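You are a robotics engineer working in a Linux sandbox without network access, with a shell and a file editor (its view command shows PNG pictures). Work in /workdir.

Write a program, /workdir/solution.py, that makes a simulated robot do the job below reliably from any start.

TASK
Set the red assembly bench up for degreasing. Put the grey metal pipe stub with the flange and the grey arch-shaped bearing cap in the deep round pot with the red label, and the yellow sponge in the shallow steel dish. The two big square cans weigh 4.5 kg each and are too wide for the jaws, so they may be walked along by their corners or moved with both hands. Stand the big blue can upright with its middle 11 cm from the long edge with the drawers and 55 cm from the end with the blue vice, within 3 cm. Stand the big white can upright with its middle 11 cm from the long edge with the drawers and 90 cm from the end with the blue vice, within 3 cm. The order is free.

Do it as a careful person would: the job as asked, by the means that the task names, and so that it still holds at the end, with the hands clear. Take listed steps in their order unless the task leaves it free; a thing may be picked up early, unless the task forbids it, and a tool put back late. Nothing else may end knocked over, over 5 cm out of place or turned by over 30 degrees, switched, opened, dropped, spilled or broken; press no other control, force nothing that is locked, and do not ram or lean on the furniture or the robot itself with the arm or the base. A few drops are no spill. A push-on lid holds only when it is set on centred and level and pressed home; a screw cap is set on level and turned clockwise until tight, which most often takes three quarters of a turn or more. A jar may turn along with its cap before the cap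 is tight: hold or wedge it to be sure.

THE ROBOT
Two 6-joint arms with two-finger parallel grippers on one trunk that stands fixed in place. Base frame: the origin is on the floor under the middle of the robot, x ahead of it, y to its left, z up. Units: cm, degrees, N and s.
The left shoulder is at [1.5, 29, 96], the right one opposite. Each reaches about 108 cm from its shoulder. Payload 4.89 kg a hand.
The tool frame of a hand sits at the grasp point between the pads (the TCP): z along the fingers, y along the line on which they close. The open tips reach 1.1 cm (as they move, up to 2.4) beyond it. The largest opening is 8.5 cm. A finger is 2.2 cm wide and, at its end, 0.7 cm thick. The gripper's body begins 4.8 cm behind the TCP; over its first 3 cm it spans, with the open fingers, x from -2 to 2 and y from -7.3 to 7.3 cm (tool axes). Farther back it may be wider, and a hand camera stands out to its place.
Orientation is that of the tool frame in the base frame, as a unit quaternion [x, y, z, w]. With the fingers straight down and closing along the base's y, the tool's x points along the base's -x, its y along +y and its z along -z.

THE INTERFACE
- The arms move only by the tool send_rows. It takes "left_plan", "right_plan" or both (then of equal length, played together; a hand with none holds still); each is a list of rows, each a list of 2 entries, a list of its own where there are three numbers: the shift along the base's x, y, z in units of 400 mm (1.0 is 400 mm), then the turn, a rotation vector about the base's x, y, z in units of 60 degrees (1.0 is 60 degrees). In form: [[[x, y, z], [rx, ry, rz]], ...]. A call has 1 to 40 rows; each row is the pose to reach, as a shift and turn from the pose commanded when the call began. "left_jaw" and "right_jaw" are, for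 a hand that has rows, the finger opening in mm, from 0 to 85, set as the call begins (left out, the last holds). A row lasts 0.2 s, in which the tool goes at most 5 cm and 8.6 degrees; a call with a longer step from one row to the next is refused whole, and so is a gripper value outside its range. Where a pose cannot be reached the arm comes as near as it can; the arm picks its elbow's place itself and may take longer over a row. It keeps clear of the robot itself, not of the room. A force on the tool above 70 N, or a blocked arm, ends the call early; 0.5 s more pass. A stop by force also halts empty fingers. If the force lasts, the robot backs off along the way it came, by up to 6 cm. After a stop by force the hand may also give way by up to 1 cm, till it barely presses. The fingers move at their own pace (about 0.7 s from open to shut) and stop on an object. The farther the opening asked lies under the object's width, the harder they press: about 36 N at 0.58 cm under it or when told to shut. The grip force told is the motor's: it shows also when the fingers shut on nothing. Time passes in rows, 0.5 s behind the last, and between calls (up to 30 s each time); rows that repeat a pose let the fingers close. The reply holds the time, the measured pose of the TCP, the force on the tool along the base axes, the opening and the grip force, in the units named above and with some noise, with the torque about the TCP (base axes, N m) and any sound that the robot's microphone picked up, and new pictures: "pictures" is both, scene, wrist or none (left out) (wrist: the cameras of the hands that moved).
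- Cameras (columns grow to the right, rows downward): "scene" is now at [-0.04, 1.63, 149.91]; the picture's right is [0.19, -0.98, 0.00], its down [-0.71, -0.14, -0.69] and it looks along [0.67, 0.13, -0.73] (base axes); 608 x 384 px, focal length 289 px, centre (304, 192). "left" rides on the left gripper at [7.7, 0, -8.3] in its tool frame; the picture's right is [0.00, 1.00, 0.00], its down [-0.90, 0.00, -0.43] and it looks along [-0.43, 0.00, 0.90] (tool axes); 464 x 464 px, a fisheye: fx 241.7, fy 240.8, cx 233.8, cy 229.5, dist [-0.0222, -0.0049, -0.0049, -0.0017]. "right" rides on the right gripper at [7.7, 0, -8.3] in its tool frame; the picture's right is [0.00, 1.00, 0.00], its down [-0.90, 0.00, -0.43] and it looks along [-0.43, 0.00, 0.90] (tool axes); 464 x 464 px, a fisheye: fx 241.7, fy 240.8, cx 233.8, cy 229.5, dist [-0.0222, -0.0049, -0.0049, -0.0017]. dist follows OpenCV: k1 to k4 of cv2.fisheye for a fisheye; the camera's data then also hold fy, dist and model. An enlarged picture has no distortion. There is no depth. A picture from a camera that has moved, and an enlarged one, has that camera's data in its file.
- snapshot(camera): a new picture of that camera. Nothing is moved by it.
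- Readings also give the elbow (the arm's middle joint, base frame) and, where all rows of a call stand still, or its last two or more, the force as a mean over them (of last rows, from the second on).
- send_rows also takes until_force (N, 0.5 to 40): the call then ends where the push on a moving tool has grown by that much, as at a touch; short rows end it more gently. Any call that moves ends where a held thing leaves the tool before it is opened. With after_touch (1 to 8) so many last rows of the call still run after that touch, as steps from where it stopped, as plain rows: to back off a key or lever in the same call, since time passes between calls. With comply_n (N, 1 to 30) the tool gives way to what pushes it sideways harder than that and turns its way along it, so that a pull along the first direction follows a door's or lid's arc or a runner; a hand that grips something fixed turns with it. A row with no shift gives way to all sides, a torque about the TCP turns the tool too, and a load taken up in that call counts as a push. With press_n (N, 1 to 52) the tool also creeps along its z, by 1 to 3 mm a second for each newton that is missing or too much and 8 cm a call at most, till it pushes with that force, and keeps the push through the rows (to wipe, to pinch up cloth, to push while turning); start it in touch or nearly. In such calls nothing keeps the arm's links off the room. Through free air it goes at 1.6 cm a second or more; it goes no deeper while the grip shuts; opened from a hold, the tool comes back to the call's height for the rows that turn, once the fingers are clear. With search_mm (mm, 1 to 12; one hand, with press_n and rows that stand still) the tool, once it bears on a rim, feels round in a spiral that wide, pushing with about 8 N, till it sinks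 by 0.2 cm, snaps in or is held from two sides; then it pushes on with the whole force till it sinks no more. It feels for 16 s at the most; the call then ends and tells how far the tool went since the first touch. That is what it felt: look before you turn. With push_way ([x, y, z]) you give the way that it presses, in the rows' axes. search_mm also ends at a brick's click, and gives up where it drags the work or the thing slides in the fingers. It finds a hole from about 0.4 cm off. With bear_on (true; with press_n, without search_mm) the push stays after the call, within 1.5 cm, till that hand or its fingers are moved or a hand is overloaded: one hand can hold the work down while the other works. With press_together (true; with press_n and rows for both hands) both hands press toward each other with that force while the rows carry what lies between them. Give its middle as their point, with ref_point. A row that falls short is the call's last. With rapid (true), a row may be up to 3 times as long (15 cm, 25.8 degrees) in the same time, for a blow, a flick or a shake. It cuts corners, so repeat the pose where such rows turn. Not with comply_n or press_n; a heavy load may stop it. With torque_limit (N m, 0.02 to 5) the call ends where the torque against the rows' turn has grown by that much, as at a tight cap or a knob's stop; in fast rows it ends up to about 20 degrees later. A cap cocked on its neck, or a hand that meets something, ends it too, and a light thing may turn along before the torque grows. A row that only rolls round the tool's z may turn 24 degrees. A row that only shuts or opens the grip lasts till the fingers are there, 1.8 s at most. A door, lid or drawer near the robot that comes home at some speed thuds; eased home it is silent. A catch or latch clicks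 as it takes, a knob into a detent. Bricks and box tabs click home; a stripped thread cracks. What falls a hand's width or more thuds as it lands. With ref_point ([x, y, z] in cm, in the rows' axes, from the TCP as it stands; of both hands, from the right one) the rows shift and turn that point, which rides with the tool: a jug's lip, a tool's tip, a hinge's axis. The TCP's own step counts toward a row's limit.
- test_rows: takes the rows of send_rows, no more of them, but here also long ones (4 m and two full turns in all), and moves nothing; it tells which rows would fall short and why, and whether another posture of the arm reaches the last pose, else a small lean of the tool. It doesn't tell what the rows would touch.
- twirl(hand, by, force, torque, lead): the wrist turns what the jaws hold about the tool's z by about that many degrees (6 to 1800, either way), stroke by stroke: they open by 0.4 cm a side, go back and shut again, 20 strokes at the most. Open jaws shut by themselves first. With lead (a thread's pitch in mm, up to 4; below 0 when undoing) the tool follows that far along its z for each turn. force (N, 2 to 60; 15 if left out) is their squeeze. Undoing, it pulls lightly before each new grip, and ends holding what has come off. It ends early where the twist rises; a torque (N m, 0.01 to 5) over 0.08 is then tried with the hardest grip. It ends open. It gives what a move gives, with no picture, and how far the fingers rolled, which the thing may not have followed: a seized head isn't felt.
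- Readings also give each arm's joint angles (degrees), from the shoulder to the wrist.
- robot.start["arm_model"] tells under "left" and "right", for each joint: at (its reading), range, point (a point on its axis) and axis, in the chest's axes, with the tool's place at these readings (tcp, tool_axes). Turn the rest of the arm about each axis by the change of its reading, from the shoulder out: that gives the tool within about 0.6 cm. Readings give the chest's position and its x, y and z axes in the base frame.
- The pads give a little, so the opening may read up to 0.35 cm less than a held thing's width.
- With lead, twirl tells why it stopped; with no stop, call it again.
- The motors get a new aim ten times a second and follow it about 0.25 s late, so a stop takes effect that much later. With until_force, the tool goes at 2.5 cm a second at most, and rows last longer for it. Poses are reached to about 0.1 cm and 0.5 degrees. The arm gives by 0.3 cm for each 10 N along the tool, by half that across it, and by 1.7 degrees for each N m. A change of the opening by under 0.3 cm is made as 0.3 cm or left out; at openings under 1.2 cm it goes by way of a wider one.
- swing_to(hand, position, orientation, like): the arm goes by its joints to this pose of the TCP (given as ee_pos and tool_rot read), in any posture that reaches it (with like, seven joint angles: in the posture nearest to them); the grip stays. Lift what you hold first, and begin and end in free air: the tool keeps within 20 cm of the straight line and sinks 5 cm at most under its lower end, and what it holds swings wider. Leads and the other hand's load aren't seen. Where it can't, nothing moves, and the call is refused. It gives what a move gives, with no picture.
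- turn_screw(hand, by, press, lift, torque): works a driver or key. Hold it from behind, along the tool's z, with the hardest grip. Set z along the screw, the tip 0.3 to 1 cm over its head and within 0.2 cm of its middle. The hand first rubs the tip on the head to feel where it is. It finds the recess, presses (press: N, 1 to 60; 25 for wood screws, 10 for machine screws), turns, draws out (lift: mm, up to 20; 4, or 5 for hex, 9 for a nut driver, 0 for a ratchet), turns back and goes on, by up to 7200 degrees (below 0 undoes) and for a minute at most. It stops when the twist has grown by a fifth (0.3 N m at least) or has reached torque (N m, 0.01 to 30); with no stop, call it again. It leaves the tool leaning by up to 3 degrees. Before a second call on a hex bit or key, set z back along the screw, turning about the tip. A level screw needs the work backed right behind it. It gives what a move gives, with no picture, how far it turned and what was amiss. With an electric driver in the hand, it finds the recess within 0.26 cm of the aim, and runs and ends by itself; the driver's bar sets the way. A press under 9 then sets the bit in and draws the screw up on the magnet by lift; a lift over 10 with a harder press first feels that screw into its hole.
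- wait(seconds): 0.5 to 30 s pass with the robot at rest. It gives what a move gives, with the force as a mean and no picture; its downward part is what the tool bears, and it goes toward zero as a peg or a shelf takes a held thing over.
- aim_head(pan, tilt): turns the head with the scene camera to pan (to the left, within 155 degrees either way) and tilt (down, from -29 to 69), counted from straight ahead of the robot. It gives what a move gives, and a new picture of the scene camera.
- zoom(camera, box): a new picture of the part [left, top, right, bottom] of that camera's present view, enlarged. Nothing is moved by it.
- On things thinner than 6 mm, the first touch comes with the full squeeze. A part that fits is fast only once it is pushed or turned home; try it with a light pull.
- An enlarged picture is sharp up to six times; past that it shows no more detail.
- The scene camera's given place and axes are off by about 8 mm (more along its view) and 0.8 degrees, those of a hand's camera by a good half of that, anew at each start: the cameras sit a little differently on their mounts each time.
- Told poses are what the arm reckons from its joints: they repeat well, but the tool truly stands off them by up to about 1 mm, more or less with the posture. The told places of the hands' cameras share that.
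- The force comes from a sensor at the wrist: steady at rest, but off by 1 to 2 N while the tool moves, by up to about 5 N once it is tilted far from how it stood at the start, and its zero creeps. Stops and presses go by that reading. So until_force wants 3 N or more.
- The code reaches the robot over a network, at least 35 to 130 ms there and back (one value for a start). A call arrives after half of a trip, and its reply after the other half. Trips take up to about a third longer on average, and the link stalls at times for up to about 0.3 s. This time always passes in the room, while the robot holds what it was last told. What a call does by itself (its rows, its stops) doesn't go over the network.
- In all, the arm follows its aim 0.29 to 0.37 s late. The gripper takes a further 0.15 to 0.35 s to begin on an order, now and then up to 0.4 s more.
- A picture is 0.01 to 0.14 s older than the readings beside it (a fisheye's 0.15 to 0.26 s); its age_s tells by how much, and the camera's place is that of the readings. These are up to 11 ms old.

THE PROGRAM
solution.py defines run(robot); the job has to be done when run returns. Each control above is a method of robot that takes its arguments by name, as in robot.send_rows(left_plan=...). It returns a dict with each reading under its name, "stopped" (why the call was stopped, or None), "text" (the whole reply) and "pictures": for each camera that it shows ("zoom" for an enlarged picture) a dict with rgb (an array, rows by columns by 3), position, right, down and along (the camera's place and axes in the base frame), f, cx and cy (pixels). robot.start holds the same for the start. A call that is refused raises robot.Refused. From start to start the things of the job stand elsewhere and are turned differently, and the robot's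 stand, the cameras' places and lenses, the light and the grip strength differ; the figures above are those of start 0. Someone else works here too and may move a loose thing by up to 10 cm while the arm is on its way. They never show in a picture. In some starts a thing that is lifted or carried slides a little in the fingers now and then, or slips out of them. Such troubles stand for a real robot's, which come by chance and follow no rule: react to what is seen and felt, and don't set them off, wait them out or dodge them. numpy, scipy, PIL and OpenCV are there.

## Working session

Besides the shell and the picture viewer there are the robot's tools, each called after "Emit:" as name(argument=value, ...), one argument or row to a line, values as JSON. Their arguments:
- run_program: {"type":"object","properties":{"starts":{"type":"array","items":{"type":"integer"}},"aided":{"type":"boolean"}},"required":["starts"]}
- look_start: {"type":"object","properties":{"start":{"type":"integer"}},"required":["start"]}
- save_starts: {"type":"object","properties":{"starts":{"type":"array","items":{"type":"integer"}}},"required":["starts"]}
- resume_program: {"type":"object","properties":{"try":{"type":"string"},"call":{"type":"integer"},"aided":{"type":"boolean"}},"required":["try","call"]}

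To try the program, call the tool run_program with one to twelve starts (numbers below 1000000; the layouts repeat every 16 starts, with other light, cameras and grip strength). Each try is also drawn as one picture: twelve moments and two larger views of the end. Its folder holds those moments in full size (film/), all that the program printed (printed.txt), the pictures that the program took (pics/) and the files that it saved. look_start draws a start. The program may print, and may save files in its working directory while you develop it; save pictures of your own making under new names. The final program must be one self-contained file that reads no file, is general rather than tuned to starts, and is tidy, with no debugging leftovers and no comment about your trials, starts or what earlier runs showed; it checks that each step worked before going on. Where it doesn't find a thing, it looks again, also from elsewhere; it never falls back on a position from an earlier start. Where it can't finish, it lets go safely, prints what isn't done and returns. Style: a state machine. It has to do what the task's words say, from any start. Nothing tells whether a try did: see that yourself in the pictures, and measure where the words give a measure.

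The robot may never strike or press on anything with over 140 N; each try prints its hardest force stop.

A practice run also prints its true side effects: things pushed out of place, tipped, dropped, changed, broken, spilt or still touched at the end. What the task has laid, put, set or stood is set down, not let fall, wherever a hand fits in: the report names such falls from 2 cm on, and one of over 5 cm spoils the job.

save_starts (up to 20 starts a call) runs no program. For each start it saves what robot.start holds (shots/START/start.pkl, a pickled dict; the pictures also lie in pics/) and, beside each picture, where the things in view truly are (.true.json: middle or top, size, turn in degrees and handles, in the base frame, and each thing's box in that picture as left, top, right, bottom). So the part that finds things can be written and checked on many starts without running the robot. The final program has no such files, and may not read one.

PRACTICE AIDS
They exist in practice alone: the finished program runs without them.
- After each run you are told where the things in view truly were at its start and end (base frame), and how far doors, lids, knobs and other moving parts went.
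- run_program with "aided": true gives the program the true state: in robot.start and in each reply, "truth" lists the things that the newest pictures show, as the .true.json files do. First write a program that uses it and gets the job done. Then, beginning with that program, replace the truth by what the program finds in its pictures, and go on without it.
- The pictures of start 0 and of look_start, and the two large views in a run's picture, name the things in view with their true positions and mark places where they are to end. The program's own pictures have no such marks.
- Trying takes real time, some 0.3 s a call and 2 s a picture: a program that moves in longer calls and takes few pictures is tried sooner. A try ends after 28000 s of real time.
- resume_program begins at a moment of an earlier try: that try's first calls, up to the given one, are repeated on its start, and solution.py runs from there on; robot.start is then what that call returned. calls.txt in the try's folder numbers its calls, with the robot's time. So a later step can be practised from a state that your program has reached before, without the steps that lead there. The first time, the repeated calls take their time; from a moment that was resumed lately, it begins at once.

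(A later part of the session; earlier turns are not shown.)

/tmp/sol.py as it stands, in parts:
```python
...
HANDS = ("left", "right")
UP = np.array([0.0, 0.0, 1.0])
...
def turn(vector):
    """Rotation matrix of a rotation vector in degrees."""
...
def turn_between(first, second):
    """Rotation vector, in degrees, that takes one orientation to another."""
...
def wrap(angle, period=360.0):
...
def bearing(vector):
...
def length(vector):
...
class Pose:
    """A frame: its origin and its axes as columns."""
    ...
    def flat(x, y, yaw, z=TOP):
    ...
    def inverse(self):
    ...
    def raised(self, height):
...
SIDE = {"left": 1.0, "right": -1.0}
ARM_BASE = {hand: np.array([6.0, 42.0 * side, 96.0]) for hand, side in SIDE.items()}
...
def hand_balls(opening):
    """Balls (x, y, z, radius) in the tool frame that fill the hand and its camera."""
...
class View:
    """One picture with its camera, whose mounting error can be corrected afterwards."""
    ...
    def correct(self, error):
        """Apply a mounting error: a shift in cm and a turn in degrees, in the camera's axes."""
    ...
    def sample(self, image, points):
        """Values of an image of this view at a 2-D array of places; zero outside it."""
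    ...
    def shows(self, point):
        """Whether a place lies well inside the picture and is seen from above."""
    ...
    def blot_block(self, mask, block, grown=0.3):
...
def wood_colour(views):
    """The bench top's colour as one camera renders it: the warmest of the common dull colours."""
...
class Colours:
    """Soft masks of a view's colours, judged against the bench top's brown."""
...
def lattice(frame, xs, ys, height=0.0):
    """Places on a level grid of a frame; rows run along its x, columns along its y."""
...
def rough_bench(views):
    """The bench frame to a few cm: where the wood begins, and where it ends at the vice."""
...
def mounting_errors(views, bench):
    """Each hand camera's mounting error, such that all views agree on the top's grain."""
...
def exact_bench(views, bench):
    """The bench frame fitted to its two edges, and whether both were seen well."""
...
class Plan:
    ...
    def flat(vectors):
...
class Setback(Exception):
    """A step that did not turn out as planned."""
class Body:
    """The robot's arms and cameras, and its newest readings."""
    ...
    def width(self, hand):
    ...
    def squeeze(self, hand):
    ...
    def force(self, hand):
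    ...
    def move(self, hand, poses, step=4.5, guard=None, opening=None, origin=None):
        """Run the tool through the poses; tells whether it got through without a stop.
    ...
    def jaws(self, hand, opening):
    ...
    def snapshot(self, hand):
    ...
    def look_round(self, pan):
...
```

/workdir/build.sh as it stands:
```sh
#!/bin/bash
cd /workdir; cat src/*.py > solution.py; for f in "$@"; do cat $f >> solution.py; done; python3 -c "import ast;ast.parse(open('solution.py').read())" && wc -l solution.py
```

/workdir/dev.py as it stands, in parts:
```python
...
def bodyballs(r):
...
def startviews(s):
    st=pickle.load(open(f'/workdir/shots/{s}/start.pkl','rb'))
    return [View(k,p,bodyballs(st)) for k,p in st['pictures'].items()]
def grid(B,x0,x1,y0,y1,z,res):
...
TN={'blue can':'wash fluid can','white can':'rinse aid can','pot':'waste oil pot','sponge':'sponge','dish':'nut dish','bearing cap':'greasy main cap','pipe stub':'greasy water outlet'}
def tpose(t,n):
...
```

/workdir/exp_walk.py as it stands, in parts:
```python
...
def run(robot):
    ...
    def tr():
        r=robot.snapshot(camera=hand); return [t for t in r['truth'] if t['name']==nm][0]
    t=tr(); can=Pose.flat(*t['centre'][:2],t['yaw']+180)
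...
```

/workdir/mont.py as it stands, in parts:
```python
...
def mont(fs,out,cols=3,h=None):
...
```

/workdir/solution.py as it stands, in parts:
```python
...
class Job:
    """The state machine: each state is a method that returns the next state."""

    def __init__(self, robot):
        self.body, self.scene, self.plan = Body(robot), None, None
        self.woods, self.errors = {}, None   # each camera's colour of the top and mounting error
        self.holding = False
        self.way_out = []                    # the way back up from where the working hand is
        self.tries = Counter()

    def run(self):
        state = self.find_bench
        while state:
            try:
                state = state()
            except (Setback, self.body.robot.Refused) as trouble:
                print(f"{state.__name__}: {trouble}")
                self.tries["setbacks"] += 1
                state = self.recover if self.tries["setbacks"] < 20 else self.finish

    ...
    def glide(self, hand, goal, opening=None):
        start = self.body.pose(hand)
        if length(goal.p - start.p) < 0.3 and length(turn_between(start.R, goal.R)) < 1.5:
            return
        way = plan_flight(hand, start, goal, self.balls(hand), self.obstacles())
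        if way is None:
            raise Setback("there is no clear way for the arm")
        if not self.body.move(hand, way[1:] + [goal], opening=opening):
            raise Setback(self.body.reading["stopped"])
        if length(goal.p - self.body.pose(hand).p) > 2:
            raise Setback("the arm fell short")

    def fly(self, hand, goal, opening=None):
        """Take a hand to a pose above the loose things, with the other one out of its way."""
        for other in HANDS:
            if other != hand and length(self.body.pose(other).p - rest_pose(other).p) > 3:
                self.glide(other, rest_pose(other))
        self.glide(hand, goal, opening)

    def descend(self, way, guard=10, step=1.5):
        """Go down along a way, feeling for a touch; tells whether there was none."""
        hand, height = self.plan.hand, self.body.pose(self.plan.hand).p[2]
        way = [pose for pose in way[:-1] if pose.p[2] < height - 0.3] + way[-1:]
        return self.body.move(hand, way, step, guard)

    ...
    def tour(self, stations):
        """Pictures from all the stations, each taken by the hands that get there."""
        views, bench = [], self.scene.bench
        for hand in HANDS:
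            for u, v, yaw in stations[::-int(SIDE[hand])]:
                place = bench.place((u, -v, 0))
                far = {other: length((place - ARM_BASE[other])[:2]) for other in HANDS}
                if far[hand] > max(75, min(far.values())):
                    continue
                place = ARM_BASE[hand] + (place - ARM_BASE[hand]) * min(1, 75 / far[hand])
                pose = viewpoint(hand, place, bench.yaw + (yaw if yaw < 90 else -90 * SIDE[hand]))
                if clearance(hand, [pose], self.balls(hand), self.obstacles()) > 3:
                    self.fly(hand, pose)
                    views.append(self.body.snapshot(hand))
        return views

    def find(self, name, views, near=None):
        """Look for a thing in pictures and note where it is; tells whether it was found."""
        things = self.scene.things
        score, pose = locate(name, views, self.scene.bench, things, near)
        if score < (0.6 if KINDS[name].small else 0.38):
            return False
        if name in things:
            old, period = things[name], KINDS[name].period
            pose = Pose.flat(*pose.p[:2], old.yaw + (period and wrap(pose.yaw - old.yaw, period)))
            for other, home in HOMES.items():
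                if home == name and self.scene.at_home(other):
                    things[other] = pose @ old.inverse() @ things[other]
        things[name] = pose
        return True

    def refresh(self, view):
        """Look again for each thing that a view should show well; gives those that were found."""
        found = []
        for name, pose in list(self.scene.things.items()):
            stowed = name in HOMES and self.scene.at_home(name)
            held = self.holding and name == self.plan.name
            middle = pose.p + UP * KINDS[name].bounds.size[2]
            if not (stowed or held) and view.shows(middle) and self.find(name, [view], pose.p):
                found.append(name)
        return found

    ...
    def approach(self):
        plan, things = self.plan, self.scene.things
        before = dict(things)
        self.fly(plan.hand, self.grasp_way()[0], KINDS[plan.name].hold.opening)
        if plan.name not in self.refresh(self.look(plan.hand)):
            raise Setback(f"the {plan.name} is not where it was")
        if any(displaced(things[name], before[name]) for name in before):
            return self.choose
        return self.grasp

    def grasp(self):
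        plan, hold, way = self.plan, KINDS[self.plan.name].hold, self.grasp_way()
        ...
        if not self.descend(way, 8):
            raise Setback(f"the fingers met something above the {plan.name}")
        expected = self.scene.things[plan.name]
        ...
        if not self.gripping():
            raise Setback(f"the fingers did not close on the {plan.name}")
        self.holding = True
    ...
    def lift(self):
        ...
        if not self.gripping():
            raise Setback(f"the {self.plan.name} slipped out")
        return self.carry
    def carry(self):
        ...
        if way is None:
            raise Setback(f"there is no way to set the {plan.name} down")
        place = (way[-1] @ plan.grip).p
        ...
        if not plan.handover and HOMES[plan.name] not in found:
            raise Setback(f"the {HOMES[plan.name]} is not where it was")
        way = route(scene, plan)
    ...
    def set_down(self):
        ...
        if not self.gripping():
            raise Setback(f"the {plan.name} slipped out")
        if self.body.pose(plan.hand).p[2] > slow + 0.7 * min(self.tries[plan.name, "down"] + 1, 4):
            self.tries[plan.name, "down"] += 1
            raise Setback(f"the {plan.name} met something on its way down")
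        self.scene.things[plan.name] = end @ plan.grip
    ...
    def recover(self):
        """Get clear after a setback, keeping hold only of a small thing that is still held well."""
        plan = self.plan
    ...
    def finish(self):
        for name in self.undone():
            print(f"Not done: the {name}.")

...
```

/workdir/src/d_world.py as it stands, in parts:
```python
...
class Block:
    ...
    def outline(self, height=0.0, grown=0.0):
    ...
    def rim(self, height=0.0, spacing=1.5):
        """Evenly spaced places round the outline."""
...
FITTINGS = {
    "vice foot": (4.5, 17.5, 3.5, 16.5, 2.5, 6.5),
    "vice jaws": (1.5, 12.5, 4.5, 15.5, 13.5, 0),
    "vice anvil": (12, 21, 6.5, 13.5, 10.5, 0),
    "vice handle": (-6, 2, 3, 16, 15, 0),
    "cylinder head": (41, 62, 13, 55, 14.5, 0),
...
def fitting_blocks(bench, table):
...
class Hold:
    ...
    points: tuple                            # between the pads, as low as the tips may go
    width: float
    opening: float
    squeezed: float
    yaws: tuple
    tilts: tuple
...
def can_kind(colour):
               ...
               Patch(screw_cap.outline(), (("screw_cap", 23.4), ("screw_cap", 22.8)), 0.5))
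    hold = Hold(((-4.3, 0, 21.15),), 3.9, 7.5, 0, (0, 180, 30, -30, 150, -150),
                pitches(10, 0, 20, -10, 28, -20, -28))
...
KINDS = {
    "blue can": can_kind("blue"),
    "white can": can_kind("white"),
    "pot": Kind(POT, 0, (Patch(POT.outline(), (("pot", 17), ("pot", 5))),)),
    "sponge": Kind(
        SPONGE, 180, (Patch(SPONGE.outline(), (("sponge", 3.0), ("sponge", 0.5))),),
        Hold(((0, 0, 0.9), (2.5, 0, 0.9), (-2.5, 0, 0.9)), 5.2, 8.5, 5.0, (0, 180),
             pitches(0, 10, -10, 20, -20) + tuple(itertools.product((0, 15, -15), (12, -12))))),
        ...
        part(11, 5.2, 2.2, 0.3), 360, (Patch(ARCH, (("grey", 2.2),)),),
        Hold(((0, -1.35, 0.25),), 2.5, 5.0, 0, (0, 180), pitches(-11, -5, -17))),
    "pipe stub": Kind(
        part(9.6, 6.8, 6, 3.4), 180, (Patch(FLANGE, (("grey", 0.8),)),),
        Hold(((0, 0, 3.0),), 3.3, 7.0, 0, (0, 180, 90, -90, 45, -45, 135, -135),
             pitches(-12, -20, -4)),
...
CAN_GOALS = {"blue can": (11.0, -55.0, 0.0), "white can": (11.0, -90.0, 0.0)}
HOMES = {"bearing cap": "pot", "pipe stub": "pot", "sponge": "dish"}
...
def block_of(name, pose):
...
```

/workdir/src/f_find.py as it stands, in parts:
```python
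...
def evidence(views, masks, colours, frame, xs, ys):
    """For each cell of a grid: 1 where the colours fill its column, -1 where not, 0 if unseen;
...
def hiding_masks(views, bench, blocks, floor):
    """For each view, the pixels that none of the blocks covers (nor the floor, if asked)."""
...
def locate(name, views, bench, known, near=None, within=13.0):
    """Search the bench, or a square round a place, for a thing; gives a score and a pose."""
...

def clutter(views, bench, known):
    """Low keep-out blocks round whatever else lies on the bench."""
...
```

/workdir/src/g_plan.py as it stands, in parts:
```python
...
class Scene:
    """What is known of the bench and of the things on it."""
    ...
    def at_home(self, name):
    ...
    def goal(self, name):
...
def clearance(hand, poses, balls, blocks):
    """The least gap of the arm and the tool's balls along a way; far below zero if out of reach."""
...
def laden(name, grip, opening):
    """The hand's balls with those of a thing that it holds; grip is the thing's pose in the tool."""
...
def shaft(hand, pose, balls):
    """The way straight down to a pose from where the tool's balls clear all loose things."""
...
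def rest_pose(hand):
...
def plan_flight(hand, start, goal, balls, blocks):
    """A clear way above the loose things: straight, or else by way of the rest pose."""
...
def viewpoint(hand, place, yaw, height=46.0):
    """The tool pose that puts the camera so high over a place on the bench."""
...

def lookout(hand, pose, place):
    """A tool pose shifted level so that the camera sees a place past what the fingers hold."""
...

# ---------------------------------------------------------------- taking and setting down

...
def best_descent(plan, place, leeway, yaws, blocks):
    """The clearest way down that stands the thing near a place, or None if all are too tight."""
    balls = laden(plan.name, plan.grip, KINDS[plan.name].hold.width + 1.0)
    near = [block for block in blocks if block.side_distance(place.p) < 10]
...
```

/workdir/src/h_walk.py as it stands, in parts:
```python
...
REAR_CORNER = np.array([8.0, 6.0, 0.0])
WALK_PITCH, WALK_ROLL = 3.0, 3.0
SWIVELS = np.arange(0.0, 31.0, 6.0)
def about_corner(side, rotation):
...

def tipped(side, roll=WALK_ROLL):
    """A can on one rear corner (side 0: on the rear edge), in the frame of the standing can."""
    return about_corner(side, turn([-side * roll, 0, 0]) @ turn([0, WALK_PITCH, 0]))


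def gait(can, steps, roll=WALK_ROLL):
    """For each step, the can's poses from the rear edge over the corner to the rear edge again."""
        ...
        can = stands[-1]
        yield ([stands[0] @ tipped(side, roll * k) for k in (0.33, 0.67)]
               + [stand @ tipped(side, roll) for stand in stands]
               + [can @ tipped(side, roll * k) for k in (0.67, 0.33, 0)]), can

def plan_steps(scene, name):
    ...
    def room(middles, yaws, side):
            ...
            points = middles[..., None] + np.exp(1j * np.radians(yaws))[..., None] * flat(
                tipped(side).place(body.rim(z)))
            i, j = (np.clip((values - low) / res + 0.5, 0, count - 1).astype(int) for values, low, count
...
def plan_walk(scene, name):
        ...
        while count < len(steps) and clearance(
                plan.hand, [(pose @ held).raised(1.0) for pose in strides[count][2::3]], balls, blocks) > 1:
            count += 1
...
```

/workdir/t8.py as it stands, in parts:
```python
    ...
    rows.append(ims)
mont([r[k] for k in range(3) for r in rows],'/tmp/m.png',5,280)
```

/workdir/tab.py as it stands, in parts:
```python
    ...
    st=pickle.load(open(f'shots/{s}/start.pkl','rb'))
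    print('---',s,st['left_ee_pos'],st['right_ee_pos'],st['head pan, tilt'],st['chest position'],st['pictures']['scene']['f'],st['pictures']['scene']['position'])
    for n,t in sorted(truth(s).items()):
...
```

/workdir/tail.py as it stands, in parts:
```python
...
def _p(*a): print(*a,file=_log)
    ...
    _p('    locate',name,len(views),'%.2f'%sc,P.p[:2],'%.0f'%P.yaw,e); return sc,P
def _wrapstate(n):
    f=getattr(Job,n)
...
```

```bash
cd /workdir; cat > rp.py <<'E'
from dev import *
import re
def load(run):
    d=glob.glob('/workdir/runs/%s*'%run)[0]; f=open(d+'/replies.pkl','rb'); out=[]
    while True:
        try: out.append(pickle.load(f))
        except EOFError: break
    V={}; T={}; tr={}; last=None
    for i,(n,kw,r) in enumerate(out):
        if 'left_ee_pos' in r: last=r
        for t in r.get('truth') or []: tr[t['name']]=t
        T[i]=dict(tr)
        if n=='snapshot':
            k,p=list(r['pictures'].items())[0]; p=dict(p); p['rgb']=cv2.imdecode(p['rgb'],1)
            V[i]=View(k,p,bodyballs(last)); V[i].reading=last
    txt=open(d+'/trace.txt').read()
    m=[l for l in txt.split('\n') if l.startswith('    bench') and 'left' in l][0]
    nums=[float(x) for x in re.findall(r'-?\d+\.\d*',m)]
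    B=Pose.flat(nums[0],nums[1],nums[3]); E={'left':np.array(nums[4:10]),'right':np.array(nums[10:16])}
    n0=int(re.findall(r'#(\d+)',txt[:txt.index('STATE choose')])[-1])
    W={h:wood_colour([v for i,v in V.items() if v.name==h and i<=n0]) for h in HANDS}
    for v in V.values(): v.correct(E[v.name]); v.colours=Colours(v,W[v.name])
    return B,V,T,out
def evid(name,v,B,P,S=14):
    k=KINDS[name]; masks=hiding_masks([v],B,fitting_blocks(B,FITTINGS) if k.small else [],k.small)
    ax=np.arange(-S,S,.1); ims=[]
    for p in k.patches:
        e=evidence([v],masks,p.colours,P,ax,ax)[0]; im=np.repeat(((e+1)*127).astype(np.uint8)[...,None],3,2)
        cv2.polylines(im,[((p.outline[:,1::-1]+S)*10).astype(np.int32)],True,(255,0,0),1); ims.append(Image.fromarray(im[::-1,::-1]))
    return ims
def sheet(ims,cols,h,out='/tmp/m.png'):
    fs=[]
    for i,im in enumerate(ims):
        if isinstance(im,np.ndarray): im=Image.fromarray(im)
        fs.append('/tmp/_s%d.png'%i); im.save(fs[-1])
    mont(fs,out,cols,h)
E
cat > t5.py <<'E'
from rp import *
B,V,T,out=load('013')
ims=[]
for i,n in ((23,'bearing cap'),(39,'pipe stub'),(56,'sponge')):
    ims+=[V[i].rgb]+evid(n,V[i],B,tpose(T[i][TN[n]],n))
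ims+=[V[34].rgb,V[51].rgb]
sheet(ims,4,350)
E
python3 t5.py
```

```text
(no output)
```

View /tmp/m.png

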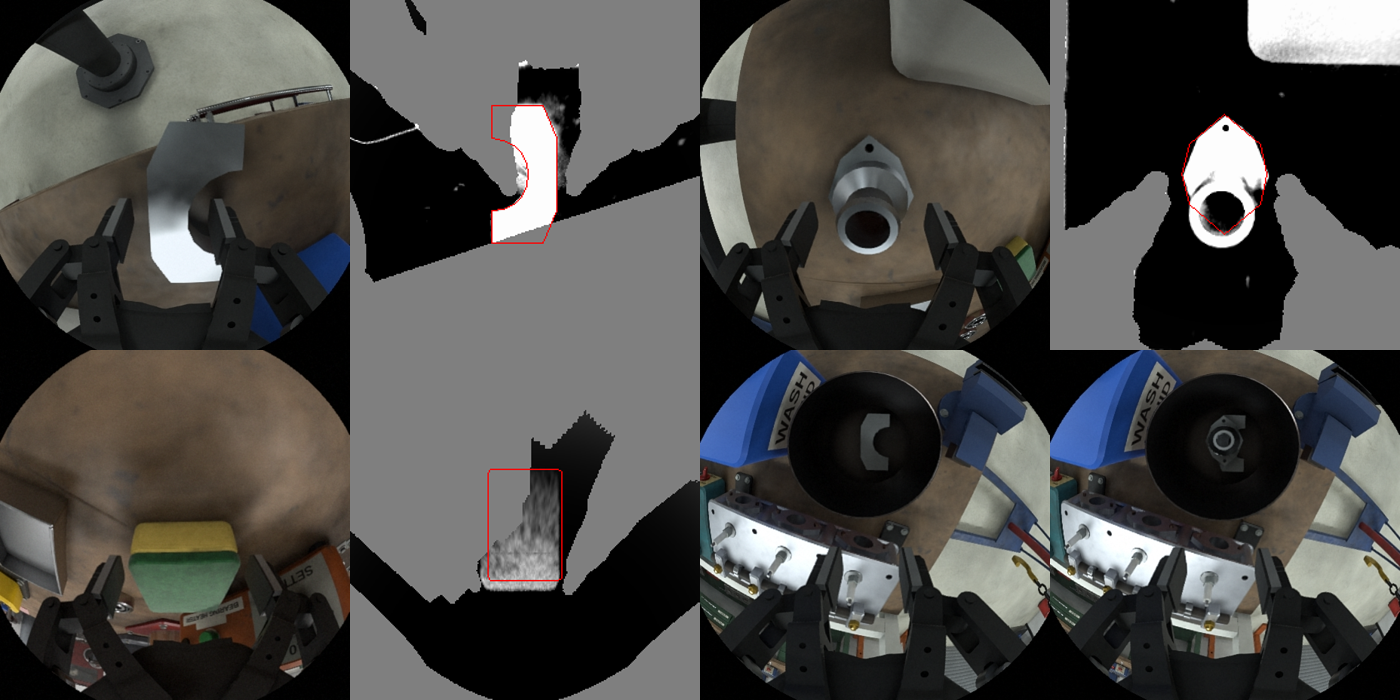

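```bash
cd /workdir; python3 - <<'E'
import re
def sub(f,a,b):
    s=open(f).read(); assert s.count(a)==1,(f,a,s.count(a)); open(f,'w').write(s.replace(a,b))
f='src/d_world.py'
sub(f,'''    width: float
    opening: float
    squeezed: float
''','''    width: float                             # the jaws' opening with the thing held
    opening: float                           # asked for on the way down to it
    squeezed: float                          # asked for to hold it
    loosened: tuple                          # asked for in turn to let go, each a little higher up
''')
sub(f,"3.9, 7.5, 0, (0, 180, 30","3.9, 7.5, 0, (7.5,), (0, 180, 30")
sub(f,"5.2, 8.5, 5.0, (0, 180),","4.5, 8.5, 4.4, (7.2, 8.5), (0, 180),")
sub(f,"2.5, 5.0, 0, (0, 180)","2.5, 5.0, 0, (3.7,), (0, 180)")
sub(f,"3.3, 7.0, 0, (0, 180, 90","3.3, 7.0, 0, (4.5,), (0, 180, 90")
f='src/g_plan.py'
s=open(f).read(); a=s.index('def lookout'); b=s.index('# ---------------------------------------------------------------- taking and')
open(f,'w').write(s[:a]+s[b:])
sub(f,"KINDS[plan.name].hold.width + 1.0)","KINDS[plan.name].hold.loosened[0])")
f='src/h_walk.py'
sub(f,"WALK_PITCH, WALK_ROLL = 3.0, 3.0","WALK_PITCH, WALK_ROLL = 4.0, 6.0\nGIVE = 0.65                                  # the share of the hand's tilt that the can follows")
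sub(f,'''def tipped(side, roll=WALK_ROLL):
    """A can on one rear corner (side 0: on the rear edge), in the frame of the standing can."""
    return about_corner(side, turn([-side * roll, 0, 0]) @ turn([0, WALK_PITCH, 0]))
''','''def tipped(side, roll=1.0, pitch=1.0):
    """A can tipped onto one rear corner, in the frame of the standing can."""
    return about_corner(side, turn([-side * roll * WALK_ROLL, 0, 0]) @ turn([0, pitch * WALK_PITCH, 0]))
''')
sub(f,"def gait(can, steps, roll=WALK_ROLL):","def gait(can, steps):")
sub(f,'''        yield ([stands[0] @ tipped(side, roll * k) for k in (0.33, 0.67)]
               + [stand @ tipped(side, roll) for stand in stands]
               + [can @ tipped(side, roll * k) for k in (0.67, 0.33, 0)]), can''','''        yield ([stands[0] @ tipped(side, roll) for roll in (0.33, 0.67, 1)]
               + [stand @ tipped(side) for stand in stands]
               + [can @ tipped(side, roll) for roll in (1, 0.67, 0.33, 0)]), can''')
sub(f,"tipped(side).place(body.rim(z))","tipped(side, GIVE, GIVE).place(body.rim(z))")
sub(f,"[(pose @ held).raised(1.0) for pose in strides[count][2::3]]","[pose @ held for pose in strides[count][2::3]]")
s=open('src/f_find.py').read()
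s=s.replace('''def clutter(views''','''def still_there(name, pose, view):
    """Whether the inside of a thing's outline still shows something other than the bare top."""
    patch = KINDS[name].patches[0]
    outline = patch.outline[:, :2].astype(np.float32)
    cells = lattice(Pose.flat(0, 0, 0, 0), *[np.arange(-9, 9, 0.3)] * 2, patch.colours[0][1])
    depths = np.array([[cv2.pointPolygonTest(outline, tuple(cell[:2]), True) for cell in row]
                       for row in cells])
    band = (depths > 0.5) & (depths < 1.2) & (view.sample(view.unhidden, pose.place(cells)) > 0)
    return band.any() and view.sample(view.colours.wood, pose.place(cells))[band].mean() < 0.15


def metal_in(pot, view):
    """The area of bare metal that a view from above shows on the dark floor of the pot."""
    res = 0.25
    places = lattice(pot, *[np.arange(-8, 8.1, res)] * 2, 2.5)
    light = view.sample(view.colours.light, places)[np.linalg.norm(places - pot.p, axis=2) < 8.4]
    return float((light > np.percentile(light, 30) + 0.6).sum() * res ** 2)


def clutter(views''')
open('src/f_find.py','w').write(s)
E
cat > src/j_job.py <<'E'


# ---------------------------------------------------------------- the job

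SURVEY = ((8, 18, 35), (8, 46, -35), (8, 60, 90), (8, 74, 35), (8, 102, -35))       # u, v, yaw
SECOND_SURVEY = ((14, 5, 0), (26, 6, -30), (24, 35, 0), (24, 60, 0), (24, 85, 0), (22, 112, 0))
CAN_TOLERANCE = 1.3
MOST_TRIES = 9


class Job:
    """The state machine: each state is a method that returns the next state."""

    def __init__(self, robot):
        self.body, self.scene, self.plan = Body(robot), None, None
        self.woods, self.errors = {}, None   # each camera's colour of the top and mounting error
        self.holding = False
        self.way_out = []                    # the way back up from where the working hand is
        self.metal = 0.0                     # the area of metal last seen in the pot
        self.tries = Counter()

    def run(self):
        state = self.find_bench
        while state:
            try:
                state = state()
            except (Setback, self.body.robot.Refused) as trouble:
                print(f"{state.__name__}: {trouble}")
                self.tries["setbacks"] += 1
                state = self.recover if self.tries["setbacks"] < 20 else self.finish

    # ------------------------------------------------------------ moving

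    def balls(self, hand):
        if self.holding and hand == self.plan.hand:
            return laden(self.plan.name, self.plan.grip, self.body.width(hand))
        return hand_balls(self.body.width(hand))

    def obstacles(self):
        return self.scene.obstacles(self.plan.name if self.holding else None)

    def glide(self, hand, goal, opening=None):
        start = self.body.pose(hand)
        if length(goal.p - start.p) < 0.3 and length(turn_between(start.R, goal.R)) < 1.5:
            return
        way = plan_flight(hand, start, goal, self.balls(hand), self.obstacles())
        if way is None:
            raise Setback("there is no clear way for the arm")
        if not self.body.move(hand, way[1:] + [goal], opening=opening):
            raise Setback(self.body.reading["stopped"])
        if length(goal.p - self.body.pose(hand).p) > 2:
            raise Setback("the arm fell short")

    def fly(self, hand, goal, opening=None):
        """Take a hand to a pose above the loose things, with the other one out of its way."""
        for other in HANDS:
            if other != hand and length(self.body.pose(other).p - rest_pose(other).p) > 3:
                self.glide(other, rest_pose(other))
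        self.glide(hand, goal, opening)

    def descend(self, way, guard=10, step=1.5):
        """Go down along a way, feeling for a touch; tells whether there was none."""
        hand, height = self.plan.hand, self.body.pose(self.plan.hand).p[2]
        way = [pose for pose in way[:-1] if pose.p[2] < height - 0.3] + way[-1:]
        return self.body.move(hand, way, step, guard)

    def ascend(self):
        hand, height = self.plan.hand, self.body.pose(self.plan.hand).p[2]
        way = [pose for pose in self.way_out if pose.p[2] > height + 0.3]
        if way and not self.body.move(hand, way, 2.5):
            raise Setback(self.body.reading["stopped"])
        self.way_out = []

    def gripping(self):
        hand, hold = self.plan.hand, KINDS[self.plan.name].hold
        return abs(self.body.width(hand) - hold.width) < 0.7 and self.body.squeeze(hand) > 1.5

    # ------------------------------------------------------------ looking

    def prepare(self, view):
        view.colours = Colours(view, self.woods[view.name])
        return view.correct(self.errors[view.name]) if self.errors else view

    def look(self, hand):
        view = self.prepare(self.body.snapshot(hand))
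        if self.holding:
            load = block_of(self.plan.name, self.body.pose(hand) @ self.plan.grip)
            view.blot_block(view.unhidden, load, 0.8)
        return view

    def look_from_above(self, place, height=44):
        """Look down on a place with the handier hand, turning it no more than its reach asks for."""
        def effort(hand):
            return length(place - ARM_BASE[hand]) - 15 * (self.plan is not None and hand == self.plan.hand)

        hand = min(HANDS, key=effort)
        yaw = bearing(-self.body.pose(hand).R[:, 0])
        for more in (0, 45, -45, 90, -90, 180):
            pose = viewpoint(hand, place, yaw + more, height)
            if clearance(hand, [pose], self.balls(hand), self.obstacles()) > 2:
                self.fly(hand, pose)
                break
        return self.look(hand)

    def tour(self, stations):
        """Pictures from all the stations, each taken by the hands that get there."""
        views, bench = [], self.scene.bench
        for hand in HANDS:
            for u, v, yaw in stations[::-int(SIDE[hand])]:
                place = bench.place((u, -v, 0))
                far = {other: length((place - ARM_BASE[other])[:2]) for other in HANDS}
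                if far[hand] > max(75, min(far.values())):
                    continue
                place = ARM_BASE[hand] + (place - ARM_BASE[hand]) * min(1, 75 / far[hand])
                pose = viewpoint(hand, place, bench.yaw + (yaw if yaw < 90 else -90 * SIDE[hand]))
                if clearance(hand, [pose], self.balls(hand), self.obstacles()) > 3:
                    self.fly(hand, pose)
                    views.append(self.body.snapshot(hand))
        return views

    def find(self, name, views, near=None):
        """Look for a thing in pictures and note where it is; tells whether it was found."""
        things = self.scene.things
        score, pose = locate(name, views, self.scene.bench, things, near)
        if score < (0.6 if KINDS[name].small else 0.38):
            return False
        if name in things:
            old, period = things[name], KINDS[name].period
            pose = Pose.flat(*pose.p[:2], old.yaw + (period and wrap(pose.yaw - old.yaw, period)))
            for other, home in HOMES.items():
                if home == name and self.scene.at_home(other):
                    things[other] = pose @ old.inverse() @ things[other]
        things[name] = pose
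        return True

    def refresh(self, view):
        """Look again for each thing that a view should show well; gives those that were found."""
        found = []
        for name, pose in list(self.scene.things.items()):
            in_pot = HOMES.get(name) == "pot" and self.scene.at_home(name)
            held = self.holding and name == self.plan.name
            middle = pose.p + UP * KINDS[name].bounds.size[2]
            if not (in_pot or held) and view.shows(middle) and self.find(name, [view], pose.p):
                found.append(name)
        return found

    def pot_has_gained(self):
        """Whether there is more metal in the pot than at the last look."""
        view = self.look_from_above(self.scene.things["pot"].p, 42)
        self.refresh(view)
        before, self.metal = self.metal, metal_in(self.scene.things["pot"], view)
        return self.metal > before + 6

    def undone(self):
        things = self.scene.things if self.scene else {}
        cans = [name for name in CAN_GOALS if name not in things
                or length(things[name].p - self.scene.goal(name)) > CAN_TOLERANCE]
        return [name for name in HOMES if name not in things or not self.scene.at_home(name)] + cans

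    # ------------------------------------------------------------ states: taking stock

    def find_bench(self):
        views, bench = self.body.views(self.body.reading["pictures"]), None
        for pan in (None, 0, 45, -45):
            if bench is None:
                views += [] if pan is None else [self.body.look_round(pan)]
                for name in {view.name for view in views}:
                    self.woods[name] = wood_colour([view for view in views if view.name == name])
                bench = rough_bench([self.prepare(view) for view in views])
        if bench is None:
            return self.finish
        self.scene = Scene(bench)
        return self.survey

    def survey(self):
        self.tries["survey"] += 1
        views = []
        for stations in (SURVEY, SECOND_SURVEY):
            views += self.tour(stations)
            if self.errors is None:
                for hand in {view.name for view in views}:
                    self.woods[hand] = wood_colour([view for view in views if view.name == hand])
                bench, sure = exact_bench([self.prepare(view) for view in views], self.scene.bench)
                errors = mounting_errors(views, bench)
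                bench, sure = exact_bench([view.correct(errors[view.name]) for view in views], bench)
                if not sure:
                    continue
                self.scene, self.errors = Scene(bench), errors
            views = [self.prepare(view) for view in views]
            for name in KINDS:
                stowed = name in HOMES and self.scene.at_home(name)
                if not stowed and not self.find(name, views):
                    self.scene.things.pop(name, None)
            self.scene.clutter = clutter(views, self.scene.bench, self.scene.things)
            if len(self.scene.things) == len(KINDS):
                break
        return self.choose if self.errors else self.finish

    def choose(self):
        things = self.scene.things
        todo = [name for name in self.undone() if self.tries[name] < MOST_TRIES
                and name in things and HOMES.get(name, name) in things]
        if "bearing cap" in todo:            # the stub is to stand on the cap, so it has to wait
            todo.sort(key=lambda name: name == "pipe stub")
        for name in todo:
            plan = (plan_delivery if name in HOMES else plan_walk)(self.scene, name)
            if plan:
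                self.plan = plan
                self.tries[name] += 1
                return self.approach
        return self.review

    # ------------------------------------------------------------ states: handling a thing

    def grasp_way(self):
        plan = self.plan
        tool = self.scene.things[plan.name] @ plan.grip.inverse()
        return shaft(plan.hand, tool, hand_balls(KINDS[plan.name].hold.opening))

    def approach(self):
        plan, things = self.plan, self.scene.things
        before = dict(things)
        if len(plan.steps) > 3:
            self.refresh(self.look_from_above((things[plan.name].p + self.scene.goal(plan.name)) / 2))
        self.fly(plan.hand, self.grasp_way()[0], KINDS[plan.name].hold.opening)
        if plan.name not in self.refresh(self.look(plan.hand)):
            raise Setback(f"the {plan.name} is not where it was")
        if any(displaced(things[name], before[name]) for name in before):
            return self.choose
        return self.grasp

    def grasp(self):
        plan, hold, way = self.plan, KINDS[self.plan.name].hold, self.grasp_way()
        self.way_out = way[::-1]
        if not self.descend(way, 8):
            raise Setback(f"the fingers met something above the {plan.name}")
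        if not still_there(plan.name, self.scene.things[plan.name], self.look(plan.hand)):
            raise Setback(f"the {plan.name} is not between the fingers")
        self.body.jaws(plan.hand, hold.squeezed)
        if not self.gripping():
            raise Setback(f"the fingers did not close on the {plan.name}")
        self.holding = True
        return self.lift if plan.name in HOMES else self.walk

    def lift(self):
        hand = self.plan.hand
        self.way_out = shaft(hand, self.body.pose(hand), self.balls(hand))[::-1]
        self.ascend()
        if not self.gripping():
            raise Setback(f"the {self.plan.name} slipped out")
        return self.carry

    def carry(self):
        plan = self.plan
        for looked in (False, True):
            way = (way_to_handover if plan.handover else way_home)(self.scene, plan)
            if way is None:
                raise Setback(f"there is no way to set the {plan.name} down")
            self.fly(plan.hand, way[0])
            if not self.gripping():
                raise Setback(f"the {plan.name} slipped out")
            if not looked and HOMES[plan.name] not in self.refresh(self.look(plan.hand)) and not plan.handover:
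                raise Setback(f"the {HOMES[plan.name]} is not where it was")
        self.way_out = way[::-1]
        return self.set_down

    def set_down(self):
        plan, way = self.plan, self.way_out[::-1]
        end, stacked = way[-1], 2.2 * (plan.name == "pipe stub" and not plan.handover)
        slow = end.p[2] + stacked + 0.8
        if self.descend([pose for pose in way if pose.p[2] > slow] + [end.raised(stacked + 0.8)], 6):
            self.descend([end.raised(-0.1 if plan.name == "sponge" else -1.0)], 4, 0.2)
        if not self.gripping():
            raise Setback(f"the {plan.name} slipped out")
        if self.body.pose(plan.hand).p[2] > slow + 0.7 * min(self.tries[plan.name, "down"] + 1, 4):
            self.tries[plan.name, "down"] += 1
            raise Setback(f"the {plan.name} met something on its way down")
        self.scene.things[plan.name] = end @ plan.grip
        return self.release

    def walk(self):
        plan, body = self.plan, self.body
        can, held = self.scene.things[plan.name], plan.grip.inverse()
        aim = body.pose(plan.hand)

        def lead(poses):
            aims = [pose @ held for pose in poses]
            if not body.move(plan.hand, aims, 1.5, origin=aim):
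                raise Setback(body.reading["stopped"])
            return aims[-1]

        aim = lead([can @ tipped(0, 0, pitch) for pitch in (0, 0.25, 0.5, 0.75, 1)])
        for count, (poses, can) in enumerate(gait(can, plan.steps), 1):
            aim = lead(poses)
            self.scene.things[plan.name] = can
            if count > 3 and body.force(plan.hand)[2] > -10:      # the cap has crept down the pads
                break
        lead([can @ tipped(0, 0, pitch) for pitch in (0.75, 0.5, 0.25, 0, 0)])
        self.way_out = shaft(plan.hand, body.pose(plan.hand), hand_balls(7.5))[::-1]
        return self.release

    def release(self):
        hand = self.plan.hand
        for opening in KINDS[self.plan.name].hold.loosened:
            self.body.jaws(hand, opening)
            self.body.move(hand, [self.body.pose(hand).raised(1.3)])
        self.holding = False
        self.ascend()
        return self.inspect

    def inspect(self):
        name = self.plan.name
        if HOMES.get(name) == "pot" and self.scene.at_home(name):
            if self.pot_has_gained():
                return self.choose
            del self.scene.things[name]
            return self.survey
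        return self.search

    # ------------------------------------------------------------ states: setbacks and the end

    def recover(self):
        """Get clear after a setback, keeping hold only of a small thing that is still held well."""
        plan = self.plan
        if plan is None:
            return self.survey if self.scene and self.tries["survey"] < 3 else self.finish
        if self.holding and plan.name in HOMES and self.gripping():
            self.ascend()
            self.tries[plan.name] += 1
            plan.handover |= self.tries[plan.name] > MOST_TRIES - 2
            return self.carry
        if self.holding:
            below = self.body.pose(plan.hand) @ plan.grip
            self.scene.things[plan.name] = Pose.flat(*below.p[:2], below.yaw)
        hold = KINDS[plan.name].hold
        self.holding = False
        self.body.jaws(plan.hand, max(self.body.width(plan.hand), hold.width) + 1.0
                       if self.body.width(plan.hand) < hold.opening - 1.2 else hold.opening)
        self.ascend()
        return self.search

    def search(self):
        name = self.plan.name
        if name in self.refresh(self.look_from_above(self.scene.things[name].p)):
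            return self.choose
        del self.scene.things[name]
        return self.survey if self.tries["survey"] < 5 else self.finish

    def review(self):
        return self.finish

    def finish(self):
        for name in self.undone():
            print(f"Not done: the {name}.")
        for hand in HANDS:
            self.glide(hand, rest_pose(hand))


def displaced(pose, other):
    return length(pose.p - other.p) > 1.5 or abs(wrap(pose.yaw - other.yaw)) > 10


def run(robot):
    Job(robot).run()
E
python3 - <<'E'
s=open('/workdir/tail.py').read()
s=s.replace("def _wrapstate(n):","""_still=still_there
def still_there(*a):
    r=_still(*a); _p('    still_there',r); return r
_metal=metal_in
def metal_in(*a):
    r=_metal(*a); _p('    metal',r); return r
def _wrapstate(n):""")
open('/workdir/tail.py','w').write(s)
E
cat > t5.py <<'E'
from rp import *
import time
B,V,T,out=load('013')
for i,n in ((23,'bearing cap'),(39,'pipe stub'),(56,'sponge'),(72,'blue can'),(102,'white can')):
    P=tpose(T[i][TN[n]],n); t=time.time()
    print(n,[int(still_there(n,P@Pose.flat(x,y,0,0),V[i])) for x,y in ((0,0),(.4,0),(-.4,0),(0,.4),(0,-.4),(1.5,0),(-1.5,0),(0,1.5),(0,-1.5),(3,0),(-3,0),(0,3),(0,-3))],(time.time()-t)/13)
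for i in (10,27,34,44,51): print(i,metal_in(Pose.flat(71,49,0),V[i]))
E
python3 t5.py; python3 p1.py 0 1 2 3 4 5 6 7 8 9 10 11 12 13 14 15 2>&1 | cut -c1-170 | grep -c . ;  python3 p1.py 0 1 2 3 4 5 6 7 8 9 10 11 12 13 14 15 2>&1 | grep -i -E "none|fail|error|True" | cut -c1-170
```

```text
bearing cap [1, 1, 1, 1, 1, 0, 1, 0, 0, 0, 1, 0, 0] 0.006785044303307166
pipe stub [1, 1, 1, 1, 1, 0, 1, 0, 0, 0, 0, 0, 0] 0.006661561819223257
sponge [1, 1, 1, 1, 1, 1, 1, 1, 0, 0, 1, 1, 0] 0.006592970628004808
blue can [1, 1, 1, 1, 1, 1, 1, 1, 1, 1, 0, 1, 1] 0.006859375880314753
white can [1, 1, 1, 1, 1, 1, 1, 1, 1, 1, 0, 0, 0] 0.007599060352032001
10 90.9375
27 54.25
34 73.6875
44 71.375
51 67.5625
109
-- 0 True
-- 1 True
-- 3 True
-- 4 True
-- 6 True
-- 7 True
-- 9 True
-- 10 True
-- 12 True
-- 14 True
-- 15 True
```

```bash
cd /workdir; cat p1.py | head -50; python3 p1.py 2 | cut -c1-200; cat > t5.py <<'E'
from rp import *
B,V,T,out=load('013')
ims=[]
for i in (10,27,34,44,51):
    v=V[i]; places = lattice(Pose.flat(71,49,0), *[np.arange(-9, 9.1, .1)] * 2, 2.5)
    L=v.sample(v.colours.light,places); print(i,v.pose.p,np.percentile(L[np.linalg.norm(places-(71,49,90.5),axis=2)<8],[5,20,40,60,80,95]))
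    ims.append(np.clip((L+3)/3*255,0,255).astype(np.uint8))
sheet(ims,5,270)
E
python3 t5.py
```

```text
from dev import *
import time
def truescene(s):
    sc=Scene(Pose.flat(*gt(s) if s%16 not in(9,11) else ((52,60,0) if s==9 else (52,65,0)))) if 0 else Scene(Pose.flat(*gt(s))); T=truth(s)
    sc.things={n:tpose(T[TN[n]],n) for n in KINDS}
    return sc
def desc(P):
    z=P.R[:,2]; return 'yaw%4.0f tilt%3.0f'%(bearing(-P.R[:,0]),np.degrees(np.arccos(-z[2])))
def solve(sc,verbose=True):
    out=[]; ok=True
    for n in HOMES:
        for k in range(2):
            t=time.time(); p=plan_delivery(sc,n)
            if p is None: out.append(f'{n}: NO PLAN'); ok=False; break
            way=(way_to_handover if p.handover else way_home)(sc,p)
            g=sc.things[n]@p.grip.inverse(); balls=laden(n,p.grip,KINDS[n].hold.width+1)
            hb=hand_balls(KINDS[n].hold.opening); up=shaft(p.hand,g,balls); blocks=sc.obstacles(n)
            f1=plan_flight(p.hand,rest_pose(p.hand),shaft(p.hand,g,hb)[0],hb,blocks); f2=plan_flight(p.hand,up[0],way[0],balls,blocks)
            gp=clearance(p.hand,shaft(p.hand,g,hb),hb,blocks)
            sc.things[n]=way[-1]@p.grip
            home=HOMES[n]; ins=INSIDES[home][0]
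            gap=clearance(p.hand,way,balls,[Hollow(sc.things[home],ins.size,ins.rounding)])
            out.append('%s %s %s c%.1f g%.1f%s -> %s gap %.2f z%.1f off %.1f lean %s %s%s %.1fs'%(n[:6],p.hand[0],desc(g),p.cost,gp,' HANDOVER'*p.handover,desc(way[-1]),gap,sc.things[n].p[2]-TOP,length((sc.things[n].p-sc.things[home].p)[:2]),desc(way[0])[-3:],len(f1) if f1 else 'NOFLIGHT',f'/{len(f2)}' if f2 else ' NOFLIGHT',time.time()-t))
            ok&=bool(f1 and f2)
            if not p.handover: break
        else: ok=False
    todo=list(CAN_GOALS)
    for k in range(5):
        if not todo: break
        n=todo.pop(0); t=time.time(); p=plan_walk(sc,n)
        if p is None: out.append(f'{n}: NO PLAN'); todo.append(n); continue
        g=sc.things[n]@p.grip.inverse(); end=list(gait(sc.things[n],p.steps))[-1][1]; sc.things[n]=end
        off=length(end.p-sc.goal(n))
        if off>1: todo.append(n)
        out.append('%s %s %s %s off %.1f yaw %.0f %.1fs'%(n[:5],p.hand[0],desc(g),' '.join('%s%+d'%('RL'[int(a>0)],b) for a,b in p.steps),off,wrap(end.yaw-sc.bench.yaw),time.time()-t))
    return ok and not todo,out
if __name__=='__main__':
    for s in map(int,sys.argv[1:]):
        ok,out=solve(truescene(s)); print('--',s,ok); print('\n'.join('   '+o for o in out))
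-- 2 False
   bearin l yaw -34 tilt 11 c1.3 g5.0 -> yaw  66 tilt 11 gap 0.94 z0.4 off 1.1 lean  11 13/16 1.4s
   pipe s l yaw -37 tilt 12 c1.2 g4.4 -> yaw  86 tilt 12 gap 1.12 z0.4 off 0.7 lean  12 16/19 0.4s
   sponge r yaw -39 tilt  0 c1.4 g5.0 HANDOVER -> yaw  30 tilt  0 gap 5.00 z0.0 off 33.4 lean   0 16/11 0.5s
   sponge r yaw  30 tilt  0 c1.3 g5.0 HANDOVER -> yaw  30 tilt  0 gap 5.00 z0.0 off 33.4 lean   0 18/3 0.6s
   blue  l yaw  -0 tilt 10 L-30 L-30 R+30 L-30 R+30 L-6 R+30 off 0.1 yaw -6 2.2s
   white r yaw  30 tilt 10 R+18 L-30 R+24 L-12 R+30 L-12 R+24 L-24 R+30 L-30 R-12 off 0.5 yaw 6 2.3s
10 [ 56.23  56.37 133.22] [-2.48 -2.17 -1.67 -1.19 -0.89 -0.47]
27 [ 73.83  50.88 126.75] [-2.28 -1.86 -1.46 -1.21 -1.02 -0.92]
34 [ 70.61  50.75 125.21] [-2.34 -2.03 -1.59 -1.26 -0.48  0.08]
44 [ 74.    51.3  128.69] [-2.39 -1.98 -1.58 -1.27 -0.54 -0.07]
51 [ 70.48  49.62 125.22] [-2.33 -1.98 -1.55 -1.25 -0.62 -0.14]
```

View /tmp/m.png

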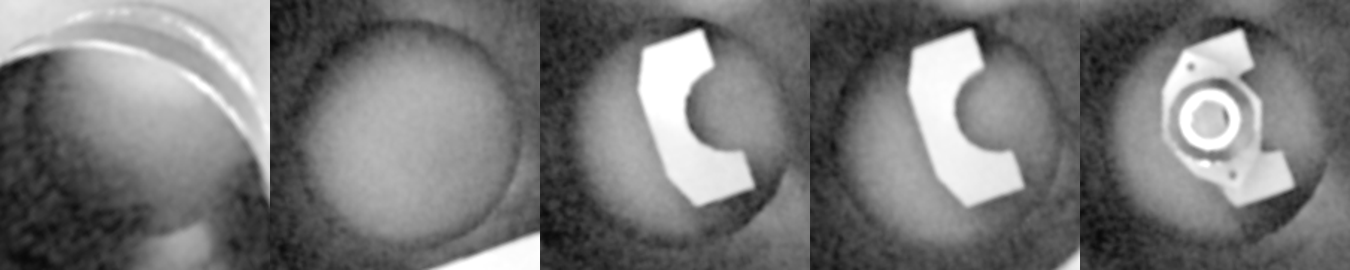

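```bash
cd /workdir; python3 - <<'E'
def sub(f,a,b):
    s=open(f).read(); assert s.count(a)==1,(f,a,s.count(a)); open(f,'w').write(s.replace(a,b))
sub('src/g_plan.py',"KINDS[plan.name].hold.loosened[0])","KINDS[plan.name].hold.width + 1.2)")
s=open('src/f_find.py').read(); a=s.index('def still_there'); b=s.index('def clutter')
s=s[:a]+'''def edges_in(pot, view):
    """How many cm of sharp edges a view from above shows in the pot, whose own floor is plain."""
    res = 0.2
    places = lattice(pot, *[np.arange(-8, 8.1, res)] * 2, 2.5)
    light = cv2.GaussianBlur(view.sample(view.colours.light, places), (0, 0), 1.0)
    edges = cv2.Canny((light.clip(-3, 1) * 60 + 180).astype(np.uint8), 30, 55, L2gradient=True)
    return res * np.count_nonzero(edges[np.linalg.norm(places - pot.p, axis=2) < 6.8])


'''+s[b:]
open('src/f_find.py','w').write(s)
f='src/j_job.py'
sub(f,'''        if not still_there(plan.name, self.scene.things[plan.name], self.look(plan.hand)):
            raise Setback(f"the {plan.name} is not between the fingers")
''','''        thing, view = self.scene.things[plan.name], self.look(plan.hand)
        score, seen = locate(plan.name, [view], self.scene.bench, self.scene.things, thing.p)
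        if (score < 0.25 or length(seen.p - thing.p) > 1.4) and self.tries[plan.name, "gone"] < 2:
            self.tries[plan.name, "gone"] += 1
            raise Setback(f"the {plan.name} is not between the fingers")
''')
sub(f,'''self.metal = 0.0                     # the area of metal last seen in the pot''','''self.edges = 0.0                     # the length of the edges last seen in the pot''')
sub(f,'''        before, self.metal = self.metal, metal_in(self.scene.things["pot"], view)
        return self.metal > before + 6''','''        before, self.edges = self.edges, edges_in(self.scene.things["pot"], view)
        return self.edges > before + 12''')
s=open('tail.py').read(); a=s.index('_still='); b=s.index('_metal=')
s=(s[:a]+s[b:]).replace('metal_in','edges_in'); open('tail.py','w').write(s)
E
cat > t5.py <<'E'
from rp import *
B,V,T,out=load('013')
for i in (10,27,34,44,51): print(i,edges_in(Pose.flat(71,49,0),V[i]))
E
python3 t5.py; python3 p1.py 0 1 2 3 4 5 6 7 8 9 10 11 12 13 14 15 2>&1 | grep -i -E "NO|False|error|HAND" | cut -c1-170; ./build.sh tail.py
```

```text
10 25.400000000000002
27 11.4
34 41.400000000000006
44 37.6
51 84.60000000000001
1500 solution.py
```

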